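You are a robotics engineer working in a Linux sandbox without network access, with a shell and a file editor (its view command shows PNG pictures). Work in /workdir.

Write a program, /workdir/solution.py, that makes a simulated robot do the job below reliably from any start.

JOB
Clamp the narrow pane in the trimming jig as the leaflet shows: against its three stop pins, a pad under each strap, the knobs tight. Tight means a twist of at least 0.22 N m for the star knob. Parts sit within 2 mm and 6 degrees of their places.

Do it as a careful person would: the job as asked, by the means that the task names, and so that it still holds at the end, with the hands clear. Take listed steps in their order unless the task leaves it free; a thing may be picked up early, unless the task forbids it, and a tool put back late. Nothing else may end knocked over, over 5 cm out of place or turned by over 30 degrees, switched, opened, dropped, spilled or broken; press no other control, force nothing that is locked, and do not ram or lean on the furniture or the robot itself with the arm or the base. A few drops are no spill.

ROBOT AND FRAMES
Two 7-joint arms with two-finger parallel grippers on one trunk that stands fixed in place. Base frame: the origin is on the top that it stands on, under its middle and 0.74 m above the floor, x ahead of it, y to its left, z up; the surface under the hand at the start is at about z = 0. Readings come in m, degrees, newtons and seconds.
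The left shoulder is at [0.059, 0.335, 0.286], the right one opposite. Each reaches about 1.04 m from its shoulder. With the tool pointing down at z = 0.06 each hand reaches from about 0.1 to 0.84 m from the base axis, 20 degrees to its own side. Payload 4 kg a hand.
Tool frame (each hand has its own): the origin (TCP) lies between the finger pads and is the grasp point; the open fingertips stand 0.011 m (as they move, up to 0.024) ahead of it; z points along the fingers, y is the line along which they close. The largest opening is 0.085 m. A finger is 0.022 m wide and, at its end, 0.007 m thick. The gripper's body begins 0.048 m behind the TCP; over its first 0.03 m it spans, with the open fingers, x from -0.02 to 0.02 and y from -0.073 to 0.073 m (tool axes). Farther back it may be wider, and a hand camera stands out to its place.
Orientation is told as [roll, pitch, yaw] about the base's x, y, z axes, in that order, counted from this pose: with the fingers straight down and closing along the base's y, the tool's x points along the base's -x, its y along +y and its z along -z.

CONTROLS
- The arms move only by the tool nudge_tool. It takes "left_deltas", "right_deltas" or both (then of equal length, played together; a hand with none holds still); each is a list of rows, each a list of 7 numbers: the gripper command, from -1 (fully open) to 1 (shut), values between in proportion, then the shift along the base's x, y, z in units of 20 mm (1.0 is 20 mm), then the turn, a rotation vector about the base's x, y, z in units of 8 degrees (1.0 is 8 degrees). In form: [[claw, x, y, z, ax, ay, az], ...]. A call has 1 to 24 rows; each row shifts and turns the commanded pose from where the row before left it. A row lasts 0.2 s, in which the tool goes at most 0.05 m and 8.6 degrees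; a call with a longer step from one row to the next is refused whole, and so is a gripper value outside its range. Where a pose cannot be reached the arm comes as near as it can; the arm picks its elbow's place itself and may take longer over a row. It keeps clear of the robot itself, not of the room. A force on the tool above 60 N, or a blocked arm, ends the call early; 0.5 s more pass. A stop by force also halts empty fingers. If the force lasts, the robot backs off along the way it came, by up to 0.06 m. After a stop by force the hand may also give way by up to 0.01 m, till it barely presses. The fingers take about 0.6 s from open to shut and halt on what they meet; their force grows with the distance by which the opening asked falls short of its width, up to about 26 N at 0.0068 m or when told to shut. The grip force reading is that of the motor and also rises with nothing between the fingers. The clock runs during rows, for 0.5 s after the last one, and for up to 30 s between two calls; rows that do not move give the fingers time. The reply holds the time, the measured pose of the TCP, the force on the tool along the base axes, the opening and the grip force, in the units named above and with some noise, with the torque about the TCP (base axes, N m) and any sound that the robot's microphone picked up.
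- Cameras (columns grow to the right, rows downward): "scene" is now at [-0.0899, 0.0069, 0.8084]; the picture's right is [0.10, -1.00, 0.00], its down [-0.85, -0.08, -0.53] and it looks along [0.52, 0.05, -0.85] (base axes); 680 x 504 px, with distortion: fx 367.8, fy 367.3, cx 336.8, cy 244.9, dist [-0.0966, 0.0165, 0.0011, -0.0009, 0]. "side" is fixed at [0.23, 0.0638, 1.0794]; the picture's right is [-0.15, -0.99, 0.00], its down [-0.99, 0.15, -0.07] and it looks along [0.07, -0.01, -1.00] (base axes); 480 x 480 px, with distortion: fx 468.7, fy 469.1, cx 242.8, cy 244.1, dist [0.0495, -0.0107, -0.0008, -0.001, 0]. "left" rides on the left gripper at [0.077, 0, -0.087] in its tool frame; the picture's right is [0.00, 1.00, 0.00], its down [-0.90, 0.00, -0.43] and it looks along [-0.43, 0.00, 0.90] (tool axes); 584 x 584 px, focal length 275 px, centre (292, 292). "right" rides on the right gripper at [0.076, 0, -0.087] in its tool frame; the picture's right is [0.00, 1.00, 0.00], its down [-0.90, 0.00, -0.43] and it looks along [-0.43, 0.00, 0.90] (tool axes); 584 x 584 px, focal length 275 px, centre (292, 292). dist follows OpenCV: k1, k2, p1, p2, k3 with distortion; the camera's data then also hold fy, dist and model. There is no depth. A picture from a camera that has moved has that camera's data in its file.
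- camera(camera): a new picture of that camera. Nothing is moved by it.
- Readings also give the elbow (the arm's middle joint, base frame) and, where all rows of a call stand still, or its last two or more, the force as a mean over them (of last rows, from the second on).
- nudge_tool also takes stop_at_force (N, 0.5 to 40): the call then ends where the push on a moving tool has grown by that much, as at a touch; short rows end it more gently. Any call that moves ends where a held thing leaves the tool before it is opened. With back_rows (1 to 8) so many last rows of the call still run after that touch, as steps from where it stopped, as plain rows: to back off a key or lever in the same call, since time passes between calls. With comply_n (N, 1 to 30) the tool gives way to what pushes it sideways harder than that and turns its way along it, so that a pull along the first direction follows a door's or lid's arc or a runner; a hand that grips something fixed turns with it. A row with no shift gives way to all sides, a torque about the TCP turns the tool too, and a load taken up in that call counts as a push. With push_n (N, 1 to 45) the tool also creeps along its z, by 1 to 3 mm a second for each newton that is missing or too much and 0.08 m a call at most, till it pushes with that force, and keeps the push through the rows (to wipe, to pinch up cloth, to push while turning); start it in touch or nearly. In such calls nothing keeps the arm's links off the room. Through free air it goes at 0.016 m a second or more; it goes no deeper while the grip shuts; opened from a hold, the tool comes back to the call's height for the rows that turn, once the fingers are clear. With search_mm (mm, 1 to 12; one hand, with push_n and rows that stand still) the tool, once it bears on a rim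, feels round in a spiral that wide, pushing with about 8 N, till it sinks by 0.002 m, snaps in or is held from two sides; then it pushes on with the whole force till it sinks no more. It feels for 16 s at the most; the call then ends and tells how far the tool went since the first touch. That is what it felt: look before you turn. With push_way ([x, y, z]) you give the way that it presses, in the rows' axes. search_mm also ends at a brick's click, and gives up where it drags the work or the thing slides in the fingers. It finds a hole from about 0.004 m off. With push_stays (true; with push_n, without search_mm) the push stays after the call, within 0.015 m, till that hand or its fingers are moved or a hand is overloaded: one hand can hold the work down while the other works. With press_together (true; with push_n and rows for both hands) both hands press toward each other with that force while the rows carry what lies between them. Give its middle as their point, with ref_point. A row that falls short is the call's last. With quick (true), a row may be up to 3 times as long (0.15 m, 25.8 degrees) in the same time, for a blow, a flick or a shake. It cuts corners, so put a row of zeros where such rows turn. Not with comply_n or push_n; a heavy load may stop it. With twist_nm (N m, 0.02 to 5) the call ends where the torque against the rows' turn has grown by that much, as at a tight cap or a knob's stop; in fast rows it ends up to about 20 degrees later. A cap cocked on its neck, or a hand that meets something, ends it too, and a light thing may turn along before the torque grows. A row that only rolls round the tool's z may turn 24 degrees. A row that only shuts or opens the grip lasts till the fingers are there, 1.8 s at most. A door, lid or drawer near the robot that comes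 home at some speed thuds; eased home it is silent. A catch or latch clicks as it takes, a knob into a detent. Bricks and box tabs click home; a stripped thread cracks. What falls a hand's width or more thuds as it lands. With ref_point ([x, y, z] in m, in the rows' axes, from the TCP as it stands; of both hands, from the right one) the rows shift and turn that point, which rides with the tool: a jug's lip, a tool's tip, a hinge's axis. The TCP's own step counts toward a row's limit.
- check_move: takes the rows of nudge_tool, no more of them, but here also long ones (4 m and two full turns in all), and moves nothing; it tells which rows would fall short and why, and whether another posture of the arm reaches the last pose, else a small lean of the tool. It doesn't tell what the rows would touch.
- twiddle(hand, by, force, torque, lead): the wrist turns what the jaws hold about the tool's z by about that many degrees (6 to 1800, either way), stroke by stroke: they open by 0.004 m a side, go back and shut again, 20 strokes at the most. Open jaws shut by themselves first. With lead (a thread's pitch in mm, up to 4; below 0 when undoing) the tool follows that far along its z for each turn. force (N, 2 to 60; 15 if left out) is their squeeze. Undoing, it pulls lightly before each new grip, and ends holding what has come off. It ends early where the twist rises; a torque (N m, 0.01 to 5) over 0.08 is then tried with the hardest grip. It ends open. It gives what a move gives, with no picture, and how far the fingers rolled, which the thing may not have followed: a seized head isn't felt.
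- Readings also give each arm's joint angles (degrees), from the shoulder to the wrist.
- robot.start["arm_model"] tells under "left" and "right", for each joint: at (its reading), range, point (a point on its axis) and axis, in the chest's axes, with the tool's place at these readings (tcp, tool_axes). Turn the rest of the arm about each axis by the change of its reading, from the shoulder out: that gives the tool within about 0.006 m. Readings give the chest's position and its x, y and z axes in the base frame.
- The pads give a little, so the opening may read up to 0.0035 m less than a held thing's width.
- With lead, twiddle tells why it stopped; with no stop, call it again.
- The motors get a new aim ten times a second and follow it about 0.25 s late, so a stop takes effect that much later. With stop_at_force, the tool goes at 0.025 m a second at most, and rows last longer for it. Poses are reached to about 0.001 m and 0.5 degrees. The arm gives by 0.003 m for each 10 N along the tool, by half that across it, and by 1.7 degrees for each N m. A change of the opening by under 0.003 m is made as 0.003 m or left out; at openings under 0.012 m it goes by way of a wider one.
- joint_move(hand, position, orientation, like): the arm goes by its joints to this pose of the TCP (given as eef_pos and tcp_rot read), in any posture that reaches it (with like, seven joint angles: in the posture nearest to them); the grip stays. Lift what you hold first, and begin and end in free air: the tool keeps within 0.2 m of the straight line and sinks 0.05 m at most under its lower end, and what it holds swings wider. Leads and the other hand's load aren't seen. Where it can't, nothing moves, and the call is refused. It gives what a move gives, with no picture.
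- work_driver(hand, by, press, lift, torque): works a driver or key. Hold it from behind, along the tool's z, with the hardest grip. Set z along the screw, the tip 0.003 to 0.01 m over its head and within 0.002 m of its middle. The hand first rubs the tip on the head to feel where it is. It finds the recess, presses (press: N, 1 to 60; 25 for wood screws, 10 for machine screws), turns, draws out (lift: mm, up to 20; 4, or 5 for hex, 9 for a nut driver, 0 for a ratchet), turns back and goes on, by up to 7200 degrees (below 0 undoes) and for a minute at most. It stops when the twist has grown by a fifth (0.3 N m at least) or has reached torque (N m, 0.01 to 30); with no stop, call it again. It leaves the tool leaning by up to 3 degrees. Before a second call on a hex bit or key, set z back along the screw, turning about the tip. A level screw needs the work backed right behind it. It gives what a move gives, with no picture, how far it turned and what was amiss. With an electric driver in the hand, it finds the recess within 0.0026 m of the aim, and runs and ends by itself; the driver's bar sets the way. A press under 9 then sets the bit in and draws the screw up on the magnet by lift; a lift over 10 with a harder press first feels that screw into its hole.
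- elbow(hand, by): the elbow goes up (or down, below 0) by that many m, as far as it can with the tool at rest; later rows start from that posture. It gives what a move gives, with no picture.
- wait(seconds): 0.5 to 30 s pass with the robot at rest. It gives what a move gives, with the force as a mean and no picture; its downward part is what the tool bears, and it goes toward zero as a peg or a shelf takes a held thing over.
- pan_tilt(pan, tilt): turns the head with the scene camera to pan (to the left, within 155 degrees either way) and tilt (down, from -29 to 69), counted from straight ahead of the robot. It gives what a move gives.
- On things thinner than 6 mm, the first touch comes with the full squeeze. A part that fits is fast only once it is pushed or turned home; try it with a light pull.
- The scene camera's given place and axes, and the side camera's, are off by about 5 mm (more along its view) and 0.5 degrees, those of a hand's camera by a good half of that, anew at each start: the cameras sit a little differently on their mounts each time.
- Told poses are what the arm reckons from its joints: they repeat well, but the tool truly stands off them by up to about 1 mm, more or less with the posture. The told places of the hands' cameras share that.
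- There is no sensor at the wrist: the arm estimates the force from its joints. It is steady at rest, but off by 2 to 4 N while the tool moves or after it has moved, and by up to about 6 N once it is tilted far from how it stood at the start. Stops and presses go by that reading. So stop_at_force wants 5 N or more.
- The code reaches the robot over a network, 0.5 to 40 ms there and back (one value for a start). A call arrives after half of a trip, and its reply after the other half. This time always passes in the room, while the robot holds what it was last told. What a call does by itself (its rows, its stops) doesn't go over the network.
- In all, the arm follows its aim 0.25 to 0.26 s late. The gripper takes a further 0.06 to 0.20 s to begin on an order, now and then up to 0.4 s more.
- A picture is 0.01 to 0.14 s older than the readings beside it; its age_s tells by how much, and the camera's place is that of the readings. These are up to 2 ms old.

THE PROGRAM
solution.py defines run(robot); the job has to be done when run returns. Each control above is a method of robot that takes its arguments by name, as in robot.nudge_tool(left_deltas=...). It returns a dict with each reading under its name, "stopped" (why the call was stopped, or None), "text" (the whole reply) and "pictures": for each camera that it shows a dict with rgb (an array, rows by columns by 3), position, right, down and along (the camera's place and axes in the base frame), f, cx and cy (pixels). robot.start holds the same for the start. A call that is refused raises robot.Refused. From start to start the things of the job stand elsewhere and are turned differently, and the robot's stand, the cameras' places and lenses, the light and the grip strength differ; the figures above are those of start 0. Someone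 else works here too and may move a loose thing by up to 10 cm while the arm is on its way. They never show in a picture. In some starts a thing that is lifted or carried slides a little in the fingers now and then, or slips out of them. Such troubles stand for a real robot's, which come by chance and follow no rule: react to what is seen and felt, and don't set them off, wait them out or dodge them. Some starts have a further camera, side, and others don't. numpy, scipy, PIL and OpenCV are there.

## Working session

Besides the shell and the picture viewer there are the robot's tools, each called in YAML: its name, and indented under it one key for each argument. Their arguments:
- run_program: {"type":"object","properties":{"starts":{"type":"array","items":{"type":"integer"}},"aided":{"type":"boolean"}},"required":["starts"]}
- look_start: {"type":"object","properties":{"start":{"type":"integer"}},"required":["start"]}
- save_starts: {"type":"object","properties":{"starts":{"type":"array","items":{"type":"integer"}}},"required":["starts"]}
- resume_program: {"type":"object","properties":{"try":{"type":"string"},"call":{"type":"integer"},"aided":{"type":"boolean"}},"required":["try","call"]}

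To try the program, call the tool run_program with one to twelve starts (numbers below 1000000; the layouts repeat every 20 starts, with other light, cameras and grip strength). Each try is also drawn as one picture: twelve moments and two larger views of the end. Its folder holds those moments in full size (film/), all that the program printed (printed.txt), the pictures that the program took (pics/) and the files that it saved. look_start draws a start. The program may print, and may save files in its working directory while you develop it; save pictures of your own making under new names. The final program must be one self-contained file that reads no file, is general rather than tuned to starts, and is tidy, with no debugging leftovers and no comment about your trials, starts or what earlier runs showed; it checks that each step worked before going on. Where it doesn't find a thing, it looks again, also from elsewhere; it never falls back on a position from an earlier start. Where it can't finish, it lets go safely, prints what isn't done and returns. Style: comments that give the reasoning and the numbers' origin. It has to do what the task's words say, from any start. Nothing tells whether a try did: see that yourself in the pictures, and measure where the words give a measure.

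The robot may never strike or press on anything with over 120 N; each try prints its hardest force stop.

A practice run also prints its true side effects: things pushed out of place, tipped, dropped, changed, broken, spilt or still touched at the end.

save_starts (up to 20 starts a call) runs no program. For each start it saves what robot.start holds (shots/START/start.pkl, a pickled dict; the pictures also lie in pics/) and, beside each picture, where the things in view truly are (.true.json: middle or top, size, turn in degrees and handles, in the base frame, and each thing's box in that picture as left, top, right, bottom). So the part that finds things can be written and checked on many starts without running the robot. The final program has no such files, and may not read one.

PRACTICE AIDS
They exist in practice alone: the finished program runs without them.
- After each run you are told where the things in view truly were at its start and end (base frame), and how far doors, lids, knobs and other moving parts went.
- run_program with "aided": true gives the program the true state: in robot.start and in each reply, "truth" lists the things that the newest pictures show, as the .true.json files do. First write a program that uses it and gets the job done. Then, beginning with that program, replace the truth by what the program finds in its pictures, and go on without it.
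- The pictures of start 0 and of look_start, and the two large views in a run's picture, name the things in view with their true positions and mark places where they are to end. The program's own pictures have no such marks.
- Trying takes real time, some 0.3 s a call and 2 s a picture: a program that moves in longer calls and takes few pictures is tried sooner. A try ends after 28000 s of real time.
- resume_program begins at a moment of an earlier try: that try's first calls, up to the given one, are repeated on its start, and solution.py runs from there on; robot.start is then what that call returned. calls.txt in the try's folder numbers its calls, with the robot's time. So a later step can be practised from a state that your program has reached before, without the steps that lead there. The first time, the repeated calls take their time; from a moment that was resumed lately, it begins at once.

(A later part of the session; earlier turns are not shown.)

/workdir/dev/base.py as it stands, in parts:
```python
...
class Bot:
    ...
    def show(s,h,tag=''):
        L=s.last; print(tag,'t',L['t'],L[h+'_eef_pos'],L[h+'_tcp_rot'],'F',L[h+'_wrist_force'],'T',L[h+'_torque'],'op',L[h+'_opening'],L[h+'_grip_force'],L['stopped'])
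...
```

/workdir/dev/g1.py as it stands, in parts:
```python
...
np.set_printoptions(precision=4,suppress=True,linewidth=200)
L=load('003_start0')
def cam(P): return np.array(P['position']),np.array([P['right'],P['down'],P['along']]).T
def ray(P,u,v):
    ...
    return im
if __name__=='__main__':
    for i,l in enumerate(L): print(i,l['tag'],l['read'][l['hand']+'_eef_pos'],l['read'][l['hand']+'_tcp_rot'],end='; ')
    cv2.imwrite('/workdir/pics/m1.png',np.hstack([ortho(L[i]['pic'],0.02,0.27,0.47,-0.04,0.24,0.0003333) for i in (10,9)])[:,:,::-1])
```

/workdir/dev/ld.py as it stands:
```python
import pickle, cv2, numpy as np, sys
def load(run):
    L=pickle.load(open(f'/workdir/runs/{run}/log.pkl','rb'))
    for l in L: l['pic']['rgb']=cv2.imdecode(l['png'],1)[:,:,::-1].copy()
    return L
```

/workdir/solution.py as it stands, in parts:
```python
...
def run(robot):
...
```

View /workdir/pics/m1.png

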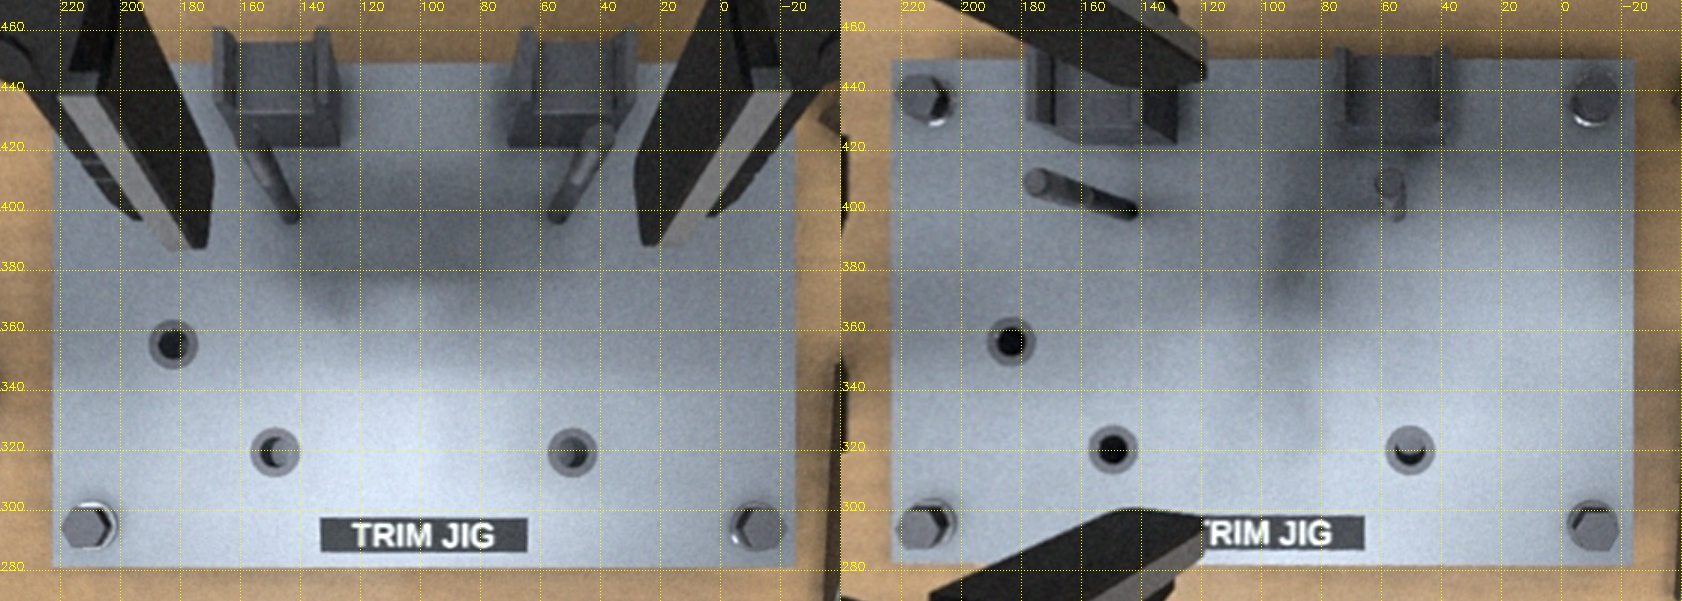

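```bash
cd /workdir; cat > dev/zoom.py <<'E'
import cv2, numpy as np
def zoom(rgb,cx,cy,half,sc,gain=1.6,lab=''):
    x0,y0=int(cx-half),int(cy-half)
    big=cv2.copyMakeBorder(rgb,200,200,200,200,0)
    i=big[y0+200:y0+200+2*half,x0+200:x0+200+2*half]
    i=cv2.resize(i,None,fx=sc,fy=sc,interpolation=cv2.INTER_CUBIC)
    i=np.clip(255*(i*gain/255)**0.8,0,255).astype('u1')
    i=np.ascontiguousarray(i[::-1,::-1]); cv2.putText(i,lab,(3,12),0,0.45,(255,255,0)); return i
def grid(ims,cols):
    H=max(i.shape[0] for i in ims); W=max(i.shape[1] for i in ims)
    ims=[cv2.copyMakeBorder(i,0,H-i.shape[0],0,W-i.shape[1],0) for i in ims]
    while len(ims)%cols: ims.append(np.zeros_like(ims[0]))
    return np.vstack([np.hstack(ims[k:k+cols]) for k in range(0,len(ims),cols)])
E
cat > dev/g2.py <<'E'
__name__='x'
exec(open('/workdir/dev/g1.py').read()); exec(open('/workdir/dev/zoom.py').read())
L2=[cv2.imread(f'/workdir/runs/002_start0/pics/{n}.png')[:,:,::-1] for n in ('021_right','033_right','038_left')]
ims=[zoom(L2[0],325,120,50,4,2),zoom(L2[0],335,55,50,4,2),zoom(L[15]['pic']['rgb'],300,270,66,3,2),zoom(L[20]['pic']['rgb'],283,267,50,4),
zoom(L[30]['pic']['rgb'],292,270,50,4),zoom(L[12]['pic']['rgb'],300,302,25,8),zoom(L2[2],370,70,66,3),zoom(L[16]['pic']['rgb'],350,230,66,3,2)]
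cv2.imwrite('/workdir/pics/m1.png',grid(ims,4)[:,:,::-1])
E
python3 dev/g2.py
```

```text
(no output)
```

View /workdir/pics/m1.png

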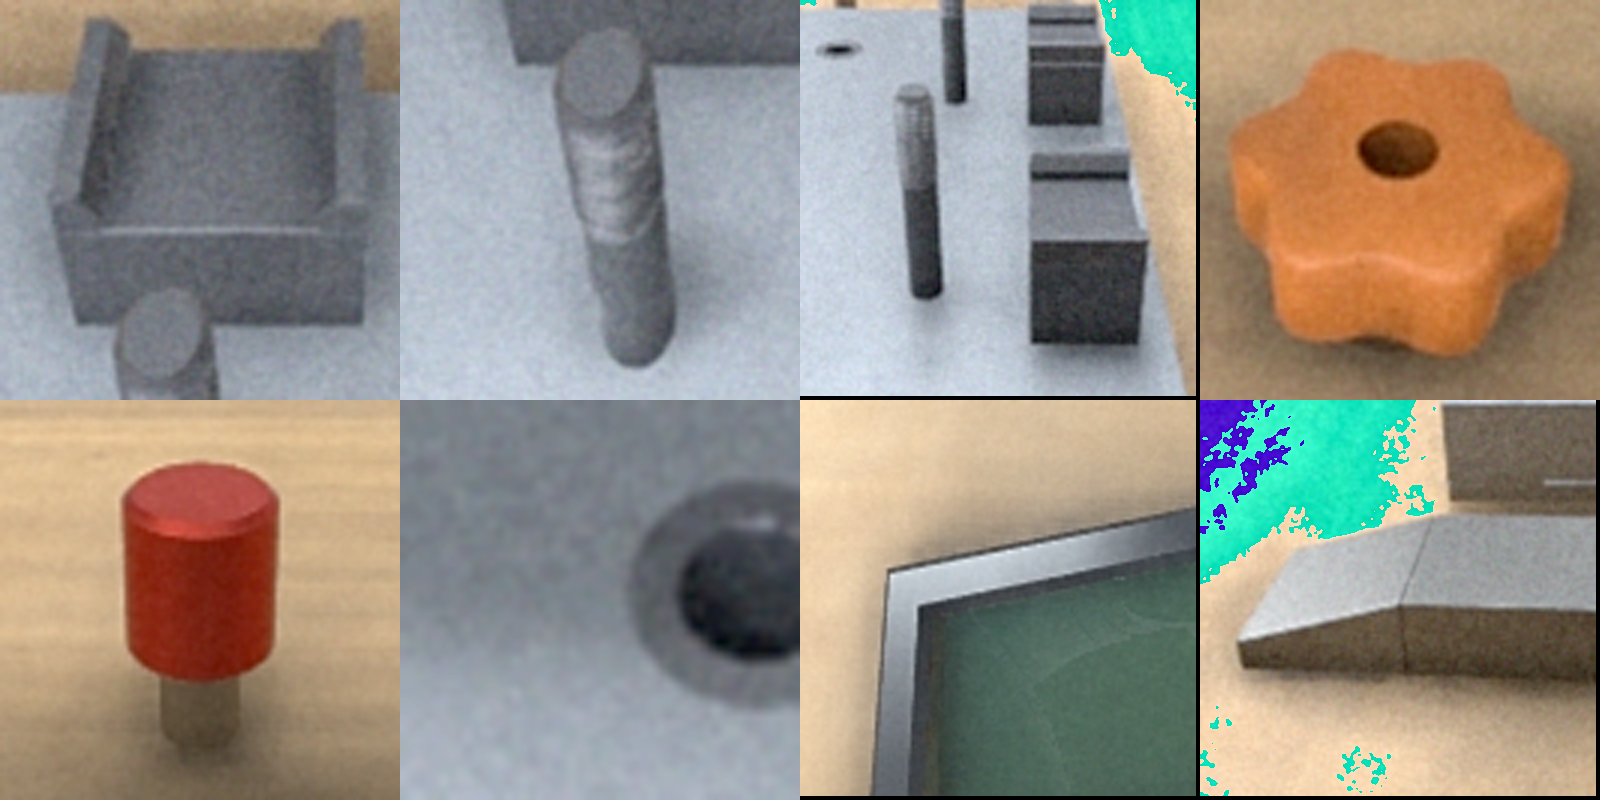

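```bash
cd /workdir; sed -i 's/i\*gain\/255/i*float(gain)\/255/' dev/zoom.py; cat > dev/p1_geom.py <<'E'
import itertools

import cv2
import numpy as np
from scipy.optimize import least_squares
from scipy.spatial import ConvexHull
from scipy.spatial.transform import Rotation

# ----------------------------------------------------------------------------
# Poses.  Lengths are mm and angles degrees everywhere; a pose is a 4x4 matrix.
# ----------------------------------------------------------------------------
EX, EY, EZ = np.eye(3)


def unit(v):
    v = np.asarray(v, float)
    return v / np.maximum(np.linalg.norm(v, axis=-1, keepdims=True), 1e-12)


def wrap(angle, period=360.0):
    return (angle + period / 2) % period - period / 2


def pose(place=(0, 0, 0), turn=(0, 0, 0)):
    """The pose at a place, turned by a rotation vector."""
    T = np.eye(4)
    T[:3, :3] = cv2.Rodrigues(np.radians(np.array(turn, float)))[0]
    T[:3, 3] = place
    return T


def flat(x, y, z=0.0, yaw=0.0):
    return pose((x, y, z), (0, 0, yaw))


def raised(T, dz):
    return flat(0, 0, dz) @ T


def inv(T):
    out = np.eye(4)
    out[:3, :3] = T[:3, :3].T
    out[:3, 3] = -T[:3, :3].T @ T[:3, 3]
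    return out


def apply(T, points):
    return np.asarray(points, float) @ T[:3, :3].T + T[:3, 3]


def turn_of(R):
    return np.degrees(Rotation.from_matrix(R[:3, :3]).as_rotvec())


def heading(v):
    return np.degrees(np.arctan2(v[1], v[0]))


def angle_between(a, b):
    return np.degrees(np.arccos(np.clip(unit(a) @ unit(b), -1, 1)))


def norm(v):
    return float(np.linalg.norm(v))


# ----------------------------------------------------------------------------
# Shapes: convex solids (for hiding and for clearance) and the edges they show.
# ----------------------------------------------------------------------------
def corners(xs, ys, zs):
    return np.array(list(itertools.product(xs, ys, zs)), float)


def ring(radius, z, centre=(0, 0), count=24):
    a = np.arange(count) * 2 * np.pi / count
    return np.c_[centre[0] + radius * np.cos(a), centre[1] + radius * np.sin(a), np.full(count, float(z))]


class Solid:
    """A convex body, as its corners and as the planes that bound it."""

    def __init__(self, points):
        self.points = np.asarray(points, float)
        planes = ConvexHull(self.points).equations
        self.planes = planes[np.unique(planes.round(3) + 0.0, axis=0, return_index=True)[1]]

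    def moved(self, T):
        out = object.__new__(Solid)
        out.points = apply(T, self.points)
        normals = self.planes[:, :3] @ T[:3, :3].T
        out.planes = np.c_[normals, self.planes[:, 3] - normals @ T[:3, 3]]
        return out

    def gap(self, points):
        """How far points are outside (a lower bound; below 0 inside)."""
        return (points @ self.planes[:, :3].T + self.planes[:, 3]).max(-1)

    def hides(self, points, eye, grow=0.0):
        """Which sight lines from the points to the eye pass through the body."""
        start = points @ self.planes[:, :3].T + self.planes[:, 3] - grow
        slope = self.planes[:, :3] @ eye + self.planes[:, 3] - grow - start
        cross = -start / np.where(np.abs(slope) < 1e-9, 1e-9, slope)
        enter = np.where(slope < -1e-9, cross, 0).max(1, initial=0)
        leave = np.where(slope >= -1e-9, cross, 1).min(1, initial=1)
        return enter < leave


class Shape:
    """Solids and sample points on edges.  An edge has a way (its tangent) and the
    normals of its two faces; the outline of a cylinder is kept as axis and radius."""

    def __init__(self, spacing=2.0):
        self.spacing = spacing
        self.solids = []
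        self.rows = np.zeros((0, 15))

    def _add(self, points, ways, face_a, face_b, weight, radius=0.0, outline=False):
        rows = np.zeros((len(points), 15))
        rows[:, 0:3], rows[:, 3:6], rows[:, 6:9], rows[:, 9:12] = points, unit(ways), face_a, face_b
        rows[:, 12:] = weight, radius, outline
        self.rows = np.vstack([self.rows, rows])

    def _along(self, a, b):
        a, b = np.asarray(a, float), np.asarray(b, float)
        count = max(1, int(norm(b - a) / self.spacing + 0.27))
        return a + np.outer((np.arange(count) + 1.0) / (count + 1), b - a), b - a

    def line(self, a, b, face_a=EZ, face_b=EZ, weight=1.0):
        self._add(*self._along(a, b), face_a, face_b, weight)

    def loop(self, points, side=None, weight=1.0, face=EZ):
        """A level, anticlockwise polygon; side +1 if its walls face out, -1 if in."""
        for a, b in zip(points, np.roll(points, -1, 0)):
            self.line(a, b, face, face if side is None else side * unit(np.cross(b - a, EZ)), weight)

    def circle(self, radius, z, centre=(0, 0), face=EZ, wall=False, weight=1.0, count=24, outline=False):
        out = ring(1, 0, count=count)
        self._add(ring(radius, z, centre, count), np.cross(EZ, out), face, out if wall else face, weight, 0, outline)

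    def flank(self, radius, z0, z1, centre=(0, 0), weight=1.0):
        for side in (-1, 1):
            self._add(*self._along((*centre, z0), (*centre, z1)), EZ, EZ, weight, side * radius)

    def body(self, points, weight=1.0, foot=0.3):
        """A polyhedron with all its edges.  Those at its foot count less, since the
        shadow that gathers there blurs them."""
        solid = Solid(points)
        self.solids.append(solid)
        on = np.abs(solid.points @ solid.planes[:, :3].T + solid.planes[:, 3]) < 0.02
        low = solid.points[:, 2] < solid.points[:, 2].min() + 0.02
        for i, j in itertools.combinations(range(len(on)), 2):
            faces = solid.planes[on[i] & on[j], :3]
            if len(faces) == 2 and weight:
                self.line(solid.points[i], solid.points[j], *faces, weight * (foot if low[i] and low[j] else 1))

    def fill(self, *points):
        self.solids.append(Solid(np.vstack(points)))

    def placed(self, T):
        return [solid.moved(T) for solid in self.solids]

    def edges(self, eye):
        """Edge points and ways as seen from an eye (shape's frame), and which face it."""
        points, ways, radius = self.rows[:, :3], self.rows[:, 3:6], self.rows[:, 13:14]
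        sight = eye - points
        across = sight - ways * (sight * ways).sum(1, keepdims=True)
        cos = np.minimum(np.abs(radius) / np.maximum(np.linalg.norm(across, axis=1, keepdims=True), 1e-6), 1)
        across = unit(across)
        points = points + np.abs(radius) * cos * across + radius * np.sqrt(1 - cos ** 2) * np.cross(ways, across)
        a, b = ((unit(sight) * self.rows[:, k:k + 3]).sum(1) > 0.02 for k in (6, 9))
        return points, ways, np.where(self.rows[:, 14] > 0, a ^ b, a | b) | (radius[:, 0] != 0)


def rectangle(x0, x1, y0, y1, z):
    return np.array([(x0, y0, z), (x1, y0, z), (x1, y1, z), (x0, y1, z)], float)

E
cat > dev/p3_view.py <<'E'
class View:
    """A picture with the pose of its camera and the solids that stand in its way."""

    def __init__(self, picture, blockers=()):
        self.rgb = np.asarray(picture["rgb"])[:, :, :3].astype(np.float32)
        self.told = np.eye(4)
        self.told[:3, :3] = Rotation.from_matrix(
            np.array([picture["right"], picture["down"], picture["along"]], float).T).as_matrix()
        self.told[:3, 3] = 1000 * np.array(picture["position"])
        self.frame = self.told
        self.focal = np.array([picture["f"], picture.get("fy", picture["f"])], float)
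        self.centre = np.array([picture["cx"], picture["cy"]], float) - 0.5
        self.dist = np.array(picture.get("dist", np.zeros(5)), float)
        self.blockers = list(blockers)
        self.smooth = cv2.GaussianBlur(self.rgb, (0, 0), 0.7)
        self._maps = {}

    @property
    def eye(self):
        return self.frame[:3, 3]

    def pixels(self, local):
        """Pixels of points given in the camera's frame."""
        xy = local[..., :2] / np.maximum(local[..., 2:], 1e-3)
        if self.dist.any():
            k1, k2, p1, p2, k3 = self.dist[:5]
            x, y = np.clip(xy[..., 0], -1.5, 1.5), np.clip(xy[..., 1], -1.5, 1.5)
            r2 = x * x + y * y
            gain = 1 + r2 * (k1 + r2 * (k2 + r2 * k3))
            xy = np.stack([x * gain + 2 * p1 * x * y + p2 * (r2 + 2 * x * x),
                           y * gain + 2 * p2 * x * y + p1 * (r2 + 2 * y * y)], -1)
        return np.clip(xy * self.focal + self.centre, -9999, 9999)

    def project(self, points):
        return self.pixels(apply(inv(self.frame), points))

    def on_plane(self, uv, z):
        """Where the sight lines of pixels meet the level plane at height z."""
        lens = np.array([[self.focal[0], 0, self.centre[0]], [0, self.focal[1], self.centre[1]], [0, 0, 1]])
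        xy = cv2.undistortPoints(np.array(uv, float).reshape(-1, 1, 2), lens, self.dist).reshape(-1, 2)
        ways = np.c_[xy, np.ones(len(xy))] @ self.frame[:3, :3].T
        return self.eye + ways * ((z - self.eye[2]) / np.minimum(ways[:, 2], -1e-3))[:, None]

    def inside(self, uv, margin=3):
        return ((uv >= margin) & (uv < np.array(self.rgb.shape[1::-1]) - 1 - margin)).all(-1)

    def sees(self, points, others=()):
        ok = self.inside(self.project(points))
        for solid in self.blockers:
            ok &= ~solid.hides(points, self.eye, 0.3)
        for solid in others:
            ok &= ~solid.hides(points, self.eye, -0.3)
        return ok

    def colours(self, uv):
        uv = np.asarray(uv, np.float32)
        grid = uv.reshape(len(uv), -1, 2)
        out = cv2.remap(self.smooth, grid[..., 0], grid[..., 1], cv2.INTER_LINEAR, borderMode=cv2.BORDER_REPLICATE)
        return out.reshape(*uv.shape[:-1], 3)

    def edge_maps(self, blur):
        """For twelve directions, how surely (0 to 1) an edge runs across each pixel."""
        if blur not in self._maps:
            image = np.log(cv2.GaussianBlur(self.rgb, (0, 0), 1.0) + DARK)
            gx, gy = (cv2.Sobel(image, cv2.CV_32F, a, b, scale=0.125) for a, b in ((1, 0), (0, 1)))
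            xx, xy, yy = (gx * gx).mean(2), (gx * gy).mean(2), (gy * gy).mean(2)
            maps = []
            for a in np.arange(12) * np.pi / 12:
                c, s = np.float32(np.cos(a)), np.float32(np.sin(a))
                across = c * c * xx + 2 * c * s * xy + s * s * yy
                strength = np.maximum(across - 3 * (xx + yy - across), 0)
                sure = strength / (strength + FAINT ** 2)
                maps.append(cv2.GaussianBlur(sure, (0, 0), blur) if blur else sure)
            self._maps[blur] = np.array(maps, np.float16)
        return self._maps[blur]


DARK = 25.0    # grey levels added before taking ratios, so that grain in the dark isn't an edge
FAINT = 0.025  # relative change per pixel at which an edge is half believed; grain gives about 0.008


class Trace:
    """The visible edge points of a shape in a view, each matched to an edge of the picture."""

    def __init__(self, view, shape, T, others=()):
        self.view, self.shape = view, shape
        eye = apply(inv(T), view.eye)
        points, ways, facing = shape.edges(eye)
        keep = np.flatnonzero(facing)
        for solid in shape.solids:
            keep = keep[~solid.hides(points[keep], eye, -0.3)]
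        self.possible = shape.rows[keep, 12].sum()
        self.keep = keep[view.sees(apply(T, points[keep]), others)]
        self.points, self.ways, self.weight = points[self.keep], ways[self.keep], shape.rows[self.keep, 12]
        self.uv = view.project(apply(T, self.points))
        self.run = unit(view.project(apply(T, self.points + 0.1 * self.ways)) - self.uv)
        self.normal = self.run[:, ::-1] * (1, -1)

    def match(self, reach):
        """Pick the likeliest edge along each normal, within about reach pixels."""
        self.offset, self.trust = np.zeros((2, len(self.keep)))
        if len(self.keep):
            steps = np.arange(-2 * int(2 * reach + 2), 2 * int(2 * reach + 2) + 1) * 0.5
            line = self.uv[:, None] + steps[:, None] * self.normal[:, None]
            profile = sum(self.view.colours(line + k * self.run[:, None]) for k in (-1.2, 0, 1.2)) / 3
            slope = np.sqrt(((profile[:, 2:] - profile[:, :-2]) ** 2).mean(2))
            before, at, after = slope[:, :-2], slope[:, 1:-1], slope[:, 2:]
            strength = at / (profile[:, 2:-2].mean(2) + DARK)
            sure = strength ** 2 / (strength ** 2 + FAINT ** 2) * ((at >= before) & (at > after))
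            where = steps[2:-2] + 0.25 * (after - before) / np.maximum(2 * at - before - after, 1e-6) * (sure > 0)
            best = (sure * strength ** 0.3 * np.exp(-0.5 * (where / reach) ** 2)).argmax(1)
            rows = np.arange(len(best))
            self.offset, self.trust = where[rows, best], sure[rows, best]
        self.found = self.uv + self.offset[:, None] * self.normal
        return self

    def misfit(self, camera_from_shape, points=None):
        local = apply(camera_from_shape, self.points if points is None else points)
        return ((self.view.pixels(local) - self.found) * self.normal).sum(1)

    def agreement(self):
        """The weight of the points that lie on an edge of the picture."""
        return float((self.weight * self.trust * np.exp(-0.5 * (self.offset / 0.8) ** 2)).sum())


def robust_step(misfit, weight, x, spread, scale):
    """Gauss-Newton on misfit(x) (pixels) with Cauchy weights; spread is the prior's width about 0."""
    base = misfit(x)
    jacobian = np.stack([(misfit(x + 1e-3 * e) - base) / 1e-3 for e in np.eye(len(x))], 1)
    prior = np.diag(1 / np.asarray(spread, float) ** 2)
    step = np.zeros(len(x))
    for _ in range(4):
        w = weight / (1 + ((base + jacobian @ step) / scale) ** 2)
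        step = -np.linalg.solve(jacobian.T @ (jacobian * w[:, None]) + prior, jacobian.T @ (w * base) + prior @ x)
    return x + step

E
cat > dev/models0.py <<'E'
G=dict(x0=-75,x1=95,hy=125,top=20,hx=-36,hyy=50,sy=84,sx=0,hr=5,rr=8,stx=44,sty=44,sr=4,sh=50,lx0=-70,lx1=-58,ly=35,
 bx0=66.5,bx1=91,bw=16,bh=20,wh=27,wi=13,
 pin_r=9,pin_z=14,pin_h=34,pin_s=4.7,pin_c=1,
 sn=-56,se=37,sw=11,st=12,sk=-29,snh=5,shr=5,
 pl=20,pw=14,ph=12,
 fl=75,fw=27,fh=10,fb=5,fg=6,
 kR=17,ka=1.8,kh=22,kz=10,kr=4,khub=8)
def jig(g):
    s=Shape(4.0)
    s.body(corners((g['x0'],g['x1']),(-g['hy'],g['hy']),(-g['top'],0)),foot=0.1)
    s.loop(rectangle(g['lx0'],g['lx1'],-g['ly'],g['ly'],0))
    for c in ((g['hx'],g['hyy']),(g['hx'],-g['hyy']),(g['sx'],g['sy'])):
        s.circle(g['hr'],0,c,count=16); s.circle(g['rr'],0,c)
    s.spacing=2.5
    for k in (-1,1):
        c=(g['stx'],k*g['sty'])
        s.fill(ring(g['sr'],0,c,12),ring(g['sr'],g['sh'],c,12)); s.flank(g['sr'],0,g['sh'],c); s.circle(g['sr'],g['sh'],c,wall=True,outline=True,count=12)
        s.circle(g['sr'],0,c,-EZ,wall=True,count=12,weight=0.3)
        y=c[1]; s.fill(corners((g['bx0'],g['bx1']),(y-g['bw'],y+g['bw']),(0,g['bh'])))
        for x,n in ((g['bx0'],-EX),(g['bx1'],EX)):
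            s.line((x,y-g['wi'],g['bh']),(x,y+g['wi'],g['bh']),n,EZ); s.line((x,y-g['bw'],0),(x,y+g['bw'],0),n,n,0.5)
        for m in (-1,1):
            w=y+m*g['bw']; s.fill(corners((g['bx0'],g['bx1']),(w,w-m*2),(0,g['wh'])))
            s.line((g['bx0'],w,g['wh']),(g['bx1'],w,g['wh']),m*EY,EZ); s.line((g['bx0'],w,0),(g['bx1'],w,0),m*EY,m*EY,0.5)
            for x,n in ((g['bx0'],-EX),(g['bx1'],EX)): s.line((x,w,0),(x,w,g['wh']),n,m*EY)
    return s
def pin(g):
    s=Shape(1.5); r=g['pin_r']; h=g['pin_h']; c=g['pin_c']
    s.fill(ring(r,g['pin_z']),ring(r,h-c)); s.flank(r,g['pin_z'],h-c); s.circle(r,h-c,wall=True,outline=True,count=36); s.circle(r,g['pin_z'],face=-EZ,wall=True,count=36)
    s.flank(g['pin_s'],0,g['pin_z'],weight=0.5); s.circle(g['pin_s'],0,face=-EZ,wall=True,weight=0.3)
    return s
def strap(g):
    s=Shape(); prof=[(g['sn'],0),(g['se'],0),(g['se'],g['st']),(g['sk'],g['st']),(g['sn'],g['snh'])]
    s.body([(x,y,z) for x,z in prof for y in (-g['sw'],g['sw'])]); s.circle(g['shr'],g['st']); return s
def pad(g):
    s=Shape(); s.body(corners((-g['pw'],g['pw']),(-g['pl'],g['pl']),(0,g['ph']))); return s
def pane(g):
    s=Shape(3.0); s.body(corners((-g['fw'],g['fw']),(-g['fl'],g['fl']),(0,g['fh'])))
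    a,b=g['fw']-g['fb'],g['fl']-g['fb']; s.loop(rectangle(-a,a,-b,b,g['fh'])); return s
def knob(g):
    s=Shape(); a=np.arange(72)*np.pi/36; r=g['kR']-g['ka']*(1-np.cos(6*a))
    P=np.c_[r*np.cos(a),r*np.sin(a),0*a]; W=np.roll(P,-1,0)-np.roll(P,1,0); N=unit(np.cross(W,EZ))
    s._add(P+EZ*g['kh'],W,EZ,N,1,0,True); s._add(P+EZ*g['kz'],W,-EZ,N,1,0,True)
    rr=g['kR']-2*g['ka']; s.fill(ring(rr,g['kz']),ring(rr,g['kh'])); s.circle(g['kr'],g['kh']); return s
E
cat > dev/g3.py <<'E'
import pickle
for f in ('ld','p1_geom','p3_view','models0','zoom'): exec(open(f'/workdir/dev/{f}.py').read())
np.set_printoptions(precision=2,suppress=True,linewidth=200)
L=load('003_start0')
def tool_of(l):
    h=l['hand']; T=np.eye(4); T[:3,:3]=Rotation.from_euler('xyz',l['read'][h+'_tcp_rot'],degrees=True).as_matrix()@np.diag([-1.,1,-1]); T[:3,3]=1000*np.array(l['read'][h+'_eef_pos']); return T
def mkview(l):
    T=tool_of(l); bl=[Solid(apply(T,corners((-14,14),(k*40,k*60),(-30,13)))) for k in (-1,1)]+[Solid(apply(T,corners((-22,22),(k*36,k*80),(-60,-22)))) for k in (-1,1)]+[Solid(apply(T,corners((-38,38),(-80,80),(-100,-55))))]
    return View(l['pic'],bl)
def overlay(v,tr,sc=2,box=None,gain=1.5):
    im=np.clip(v.rgb*gain,0,255).astype('u1')
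    if box is None:
        uv=np.vstack([t.uv for t in tr]); lo=np.maximum(uv.min(0)-12,0).astype(int); hi=np.minimum(uv.max(0)+12,584).astype(int)
    else: lo,hi=np.array(box[:2]),np.array(box[2:])
    im=cv2.resize(im[lo[1]:hi[1],lo[0]:hi[0]],None,fx=sc,fy=sc,interpolation=cv2.INTER_CUBIC)
    for t in tr:
        for p,o,w in zip(t.uv,t.offset,t.trust):
            q=((p-lo+.5)*sc).astype(int); cv2.circle(im,tuple(map(int,q)),1,(0,255,0) if abs(o)<0.7 and w>.3 else (255,0,255),-1)
    return im
def joint(items,g,free,cam0,free_cam=True,reaches=(4,3,2,1.5,1,1,1),spread=3):
    # items: (builder, T0, views, dof)
    nf=len(free); x=np.zeros(6+nf+sum(len(i[3]) for i in items))
    sp=np.r_[[3,3,3,.5,.5,.5] if free_cam else [1e-4]*6,[spread]*nf,[20]*(len(x)-6-nf)]
    def unpack(x):
        gg=dict(g); gg.update({k:g[k]+d for k,d in zip(free,x[6:])}); k=6+nf; Ts=[]
        for b,T0,vs,dof in items:
            d=np.zeros(6); d[list(dof)]=x[k:k+len(dof)]; k+=len(dof); Ts.append(T0@pose(d[:3],d[3:]))
        return cam0@pose(x[:3],x[3:6]),gg,Ts
    for reach in reaches:
        C,gg,Ts=unpack(x); tr=[]
        for n,(b,T0,vs,dof) in enumerate(items):
            sh=b(gg)
            for v in vs: v.frame=v.told@C; tr.append((n,Trace(v,sh,Ts[n]).match(reach)))
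        def mis(x):
            C,gg,Ts=unpack(x); shs=[i[0](gg) for i in items]; out=[]
            for n,t in tr:
                M=inv(t.view.told@C)@Ts[n]; assert len(shs[n].rows)==len(t.shape.rows)
                out.append(t.misfit(M,shs[n].edges(inv(M)[:3,3])[0][t.keep]))
            return np.concatenate(out)
        x=robust_step(mis,np.concatenate([t.weight*t.trust for n,t in tr]),x,sp,reach/2)
    C,gg,Ts=unpack(x)
    print('cam',x[:6],{k:round(gg[k],2) for k in free})
    for T in Ts: print(T[:3,3],turn_of(T))
    print([round(t.agreement()/t.weight.sum(),2) for n,t in tr])
    return C,gg,Ts,[t for n,t in tr]
if __name__=='__main__':
    V=[mkview(L[i]) for i in (0,1,2,9,10,11,12,13,14,15)]
    C,g,Ts,tr=joint([(jig,flat(355.5,100,20),V,(0,1,2,5))],G,'x0 x1 hy top hx sy hr rr stx sty sr sh lx0 lx1 ly bx0 bx1 bw bh wh'.split(),np.eye(4),reaches=(5,4,3,2,1.5,1,1,1))
    pickle.dump((C,g,Ts),open('/workdir/dev/g3.pkl','wb'))
    cv2.imwrite('/workdir/pics/m1.png',grid([overlay(tr[i].view,[tr[i]],2,(100,130,500,430)) for i in (4,9)],2)[:,:,::-1])
E
time python3 dev/g3.py
```

```text
cam [ 0.44 -1.23 -1.82 -0.31  0.05  0.07] {'x0': np.float64(-74.89), 'x1': np.float64(94.97), 'hy': np.float64(124.82), 'top': np.float64(19.63), 'hx': np.float64(-36.28), 'sy': np.float64(84.31), 'hr': np.float64(4.95), 'rr': np.float64(8.37), 'stx': np.float64(43.97), 'sty': np.float64(45.04), 'sr': np.float64(3.7), 'sh': np.float64(46.93), 'lx0': np.float64(-69.83), 'lx1': np.float64(-58.06), 'ly': np.float64(34.84), 'bx0': np.float64(66.13), 'bx1': np.float64(88.04), 'bw': np.float64(16.88), 'bh': np.float64(19.5), 'wh': np.float64(25.94)}
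[355.12  99.63  20.09] [ 0.    0.   -0.13]
[np.float64(0.84), np.float64(0.86), np.float64(0.82), np.float64(0.73), np.float64(0.83), np.float64(0.84), np.float64(0.92), np.float64(0.82), np.float64(0.9), np.float64(0.79)]
real	0m3.153s
user	0m3.705s
sys	0m0.287s
```

View /workdir/pics/m1.png

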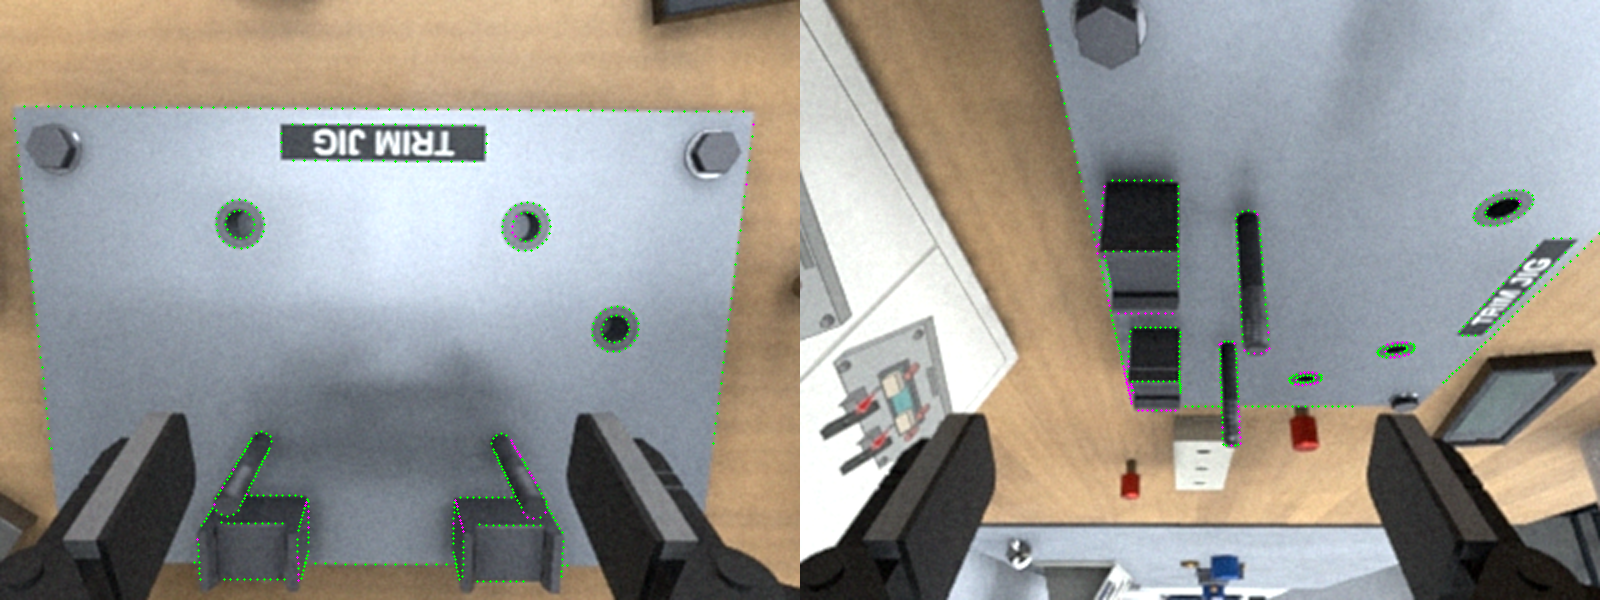

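```bash
cd /workdir; cat > dev/g4.py <<'E'
__name__='x'
exec(open('/workdir/dev/g3.py').read())
C,g,Ts=pickle.load(open('/workdir/dev/g3.pkl','rb'))
V=lambda *ii:[mkview(L[i]) for i in ii]
ims=[]
def do(b,T,vs,dof,free,show,C=C,fc=False,sc=4,**kw):
    _,gg,_,tr=joint([(b,T,vs,dof)],g,free.split(),C,fc,**kw)
    for i in show: ims.append(overlay(tr[i].view,[tr[i]],sc))
do(strap,flat(314.5,-61.5,0,-3),V(16,17,18,10,9,12),(0,1,5),'sn se sw st sk snh shr',(0,1),sc=2,reaches=(5,4,3,2,1.5,1,1,1))
do(pad,flat(214,67,0,80),V(10,12,14,16,17,0,1),(0,1,5),'pl pw ph',(1,),sc=2)
do(knob,flat(345,-218,0,-38),V(19,20,18,21),(0,1,5),'kR ka kh kz kr',(0,1),reaches=(5,4,3,2,1.5,1,1,1))
do(pin,flat(341,265,0,0),V(10,14,13,9,0,1,15),(0,1),'pin_r pin_z pin_h pin_s',(1,))
do(pin,flat(467,415,0,0),V(30),(0,1),'pin_r pin_z pin_s',(0,),C=np.eye(4))
do(pane,flat(208,266,0,10),V(14,10,0,1,2,9,15),(0,1,5),'fl fw fh fb',(0,),sc=1)
do(pane,flat(208,266,0,10),V(31,32,33,29),(0,1,2,5),'fw fh fb',(0,),sc=2,C=np.eye(4))
cv2.imwrite('/workdir/pics/m1.png',grid(ims,3)[:,:,::-1])
E
sed -i 's/round(gg\[k\],2)/round(float(gg[k]),2)/; s/round(t.agreement()\/t.weight.sum(),2)/round(float(t.agreement()\/max(t.weight.sum(),1)),2)/' dev/g3.py; python3 dev/g4.py
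```

```text
cam [ 0. -0. -0.  0.  0. -0.] {'sn': -52.89, 'se': 39.86, 'sw': 10.96, 'st': 11.61, 'sk': -30.38, 'snh': 4.28, 'shr': 4.61}
[311.56 -61.2    0.  ] [ 0.    0.   -3.09]
[0.88, 0.86, 0.75, 0.88, 0.71, 0.86]
cam [-0.  0.  0. -0. -0.  0.] {'pl': 19.94, 'pw': 13.93, 'ph': 11.41}
[214.54  66.97   0.  ] [ 0.    0.   79.59]
[0.84, 0.88, 0.86, 0.83, 0.0, 0.84, 0.9]
cam [-0. -0. -0. -0.  0.  0.] {'kR': 17.59, 'ka': 1.64, 'kh': 21.22, 'kz': 8.95, 'kr': 4.08}
[ 344.53 -218.8     0.  ] [  0.     0.   -38.03]
[0.83, 0.58, 0.91, 0.75]Traceback (most recent call last):
  File "/workdir/dev/g4.py", line 12, in <module>
    do(pin,flat(341,265,0,0),V(10,14,13,9,0,1,15),(0,1),'pin_r pin_z pin_h pin_s',(1,))
    ~~^^^^^^^^^^^^^^^^^^^^^^^^^^^^^^^^^^^^^^^^^^^^^^^^^^^^^^^^^^^^^^^^^^^^^^^^^^^^^^^^^
  File "/workdir/dev/g4.py", line 7, in do
    _,gg,_,tr=joint([(b,T,vs,dof)],g,free.split(),C,fc,**kw)
              ~~~~~^^^^^^^^^^^^^^^^^^^^^^^^^^^^^^^^^^^^^^^^^
  File "<string>", line 40, in joint
  File "<string>", line 129, in robust_step
  File "<string>", line 37, in mis
AssertionError
```

View /workdir/pics/m1.png

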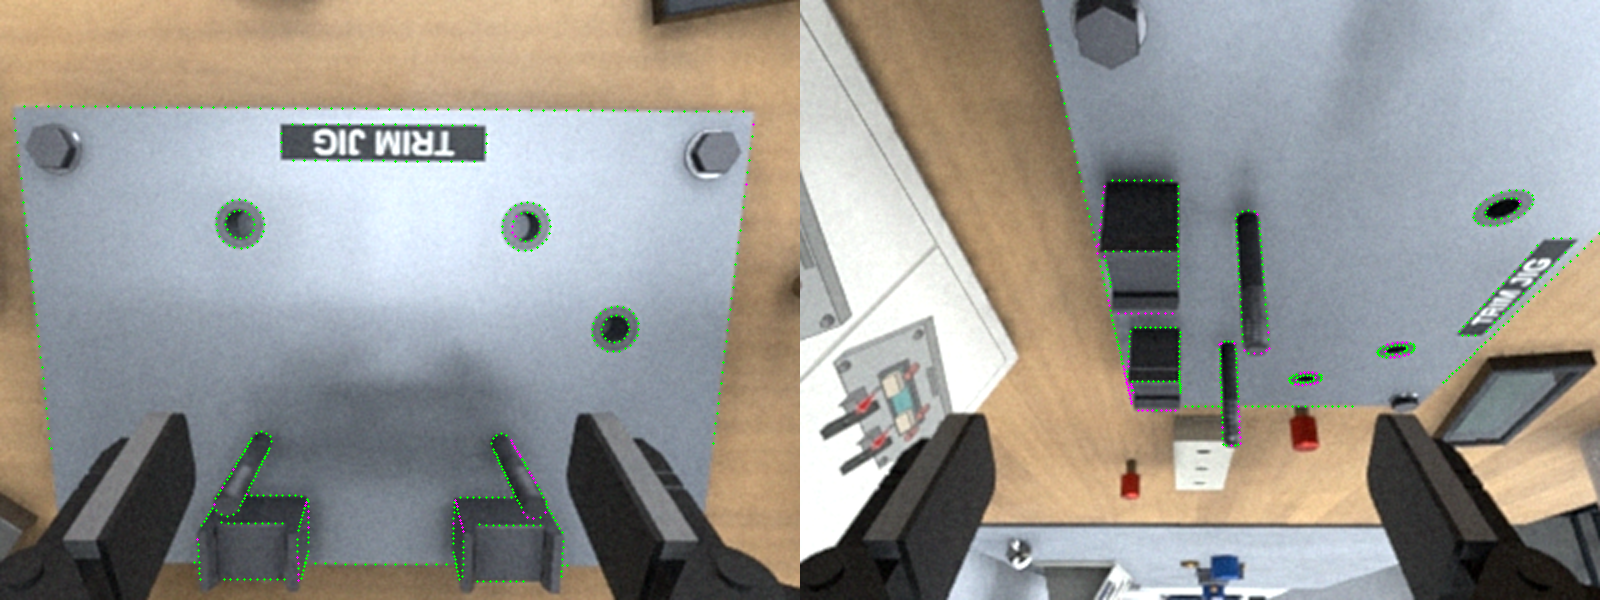

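```bash
cd /workdir; sed -i 's/s=Shape(1.5)/s=Shape(1.43)/' dev/models0.py; python3 dev/g4.py | tail -12
```

```text
cam [ 0. -0. -0.  0.  0.  0.] {'pin_r': 8.73, 'pin_z': 14.59, 'pin_h': 34.02, 'pin_s': 4.61}
[341.29 264.35   0.  ] [0. 0. 0.]
[0.89, 0.86, 0.9, 0.0, 0.89, 0.0, 0.84]
cam [ 0.  0. -0.  0. -0. -0.] {'pin_r': 8.43, 'pin_z': 15.04, 'pin_s': 4.7}
[459.45 414.87   0.  ] [0. 0. 0.]
[0.9]
cam [-0. -0.  0. -0. -0.  0.] {'fl': 74.55, 'fw': 26.9, 'fh': 10.17, 'fb': 6.0}
[208.52 266.     0.  ] [0.   0.   9.82]
[0.75, 0.72, 0.67, 0.65, 0.78, 0.0, 0.61]
cam [-0.  0.  0. -0. -0. -0.] {'fw': 25.01, 'fh': 8.9, 'fb': 1.9}
[207.96 267.58  -0.21] [0.  0.  9.6]
[0.59, 0.59, 0.62, 0.69]
```

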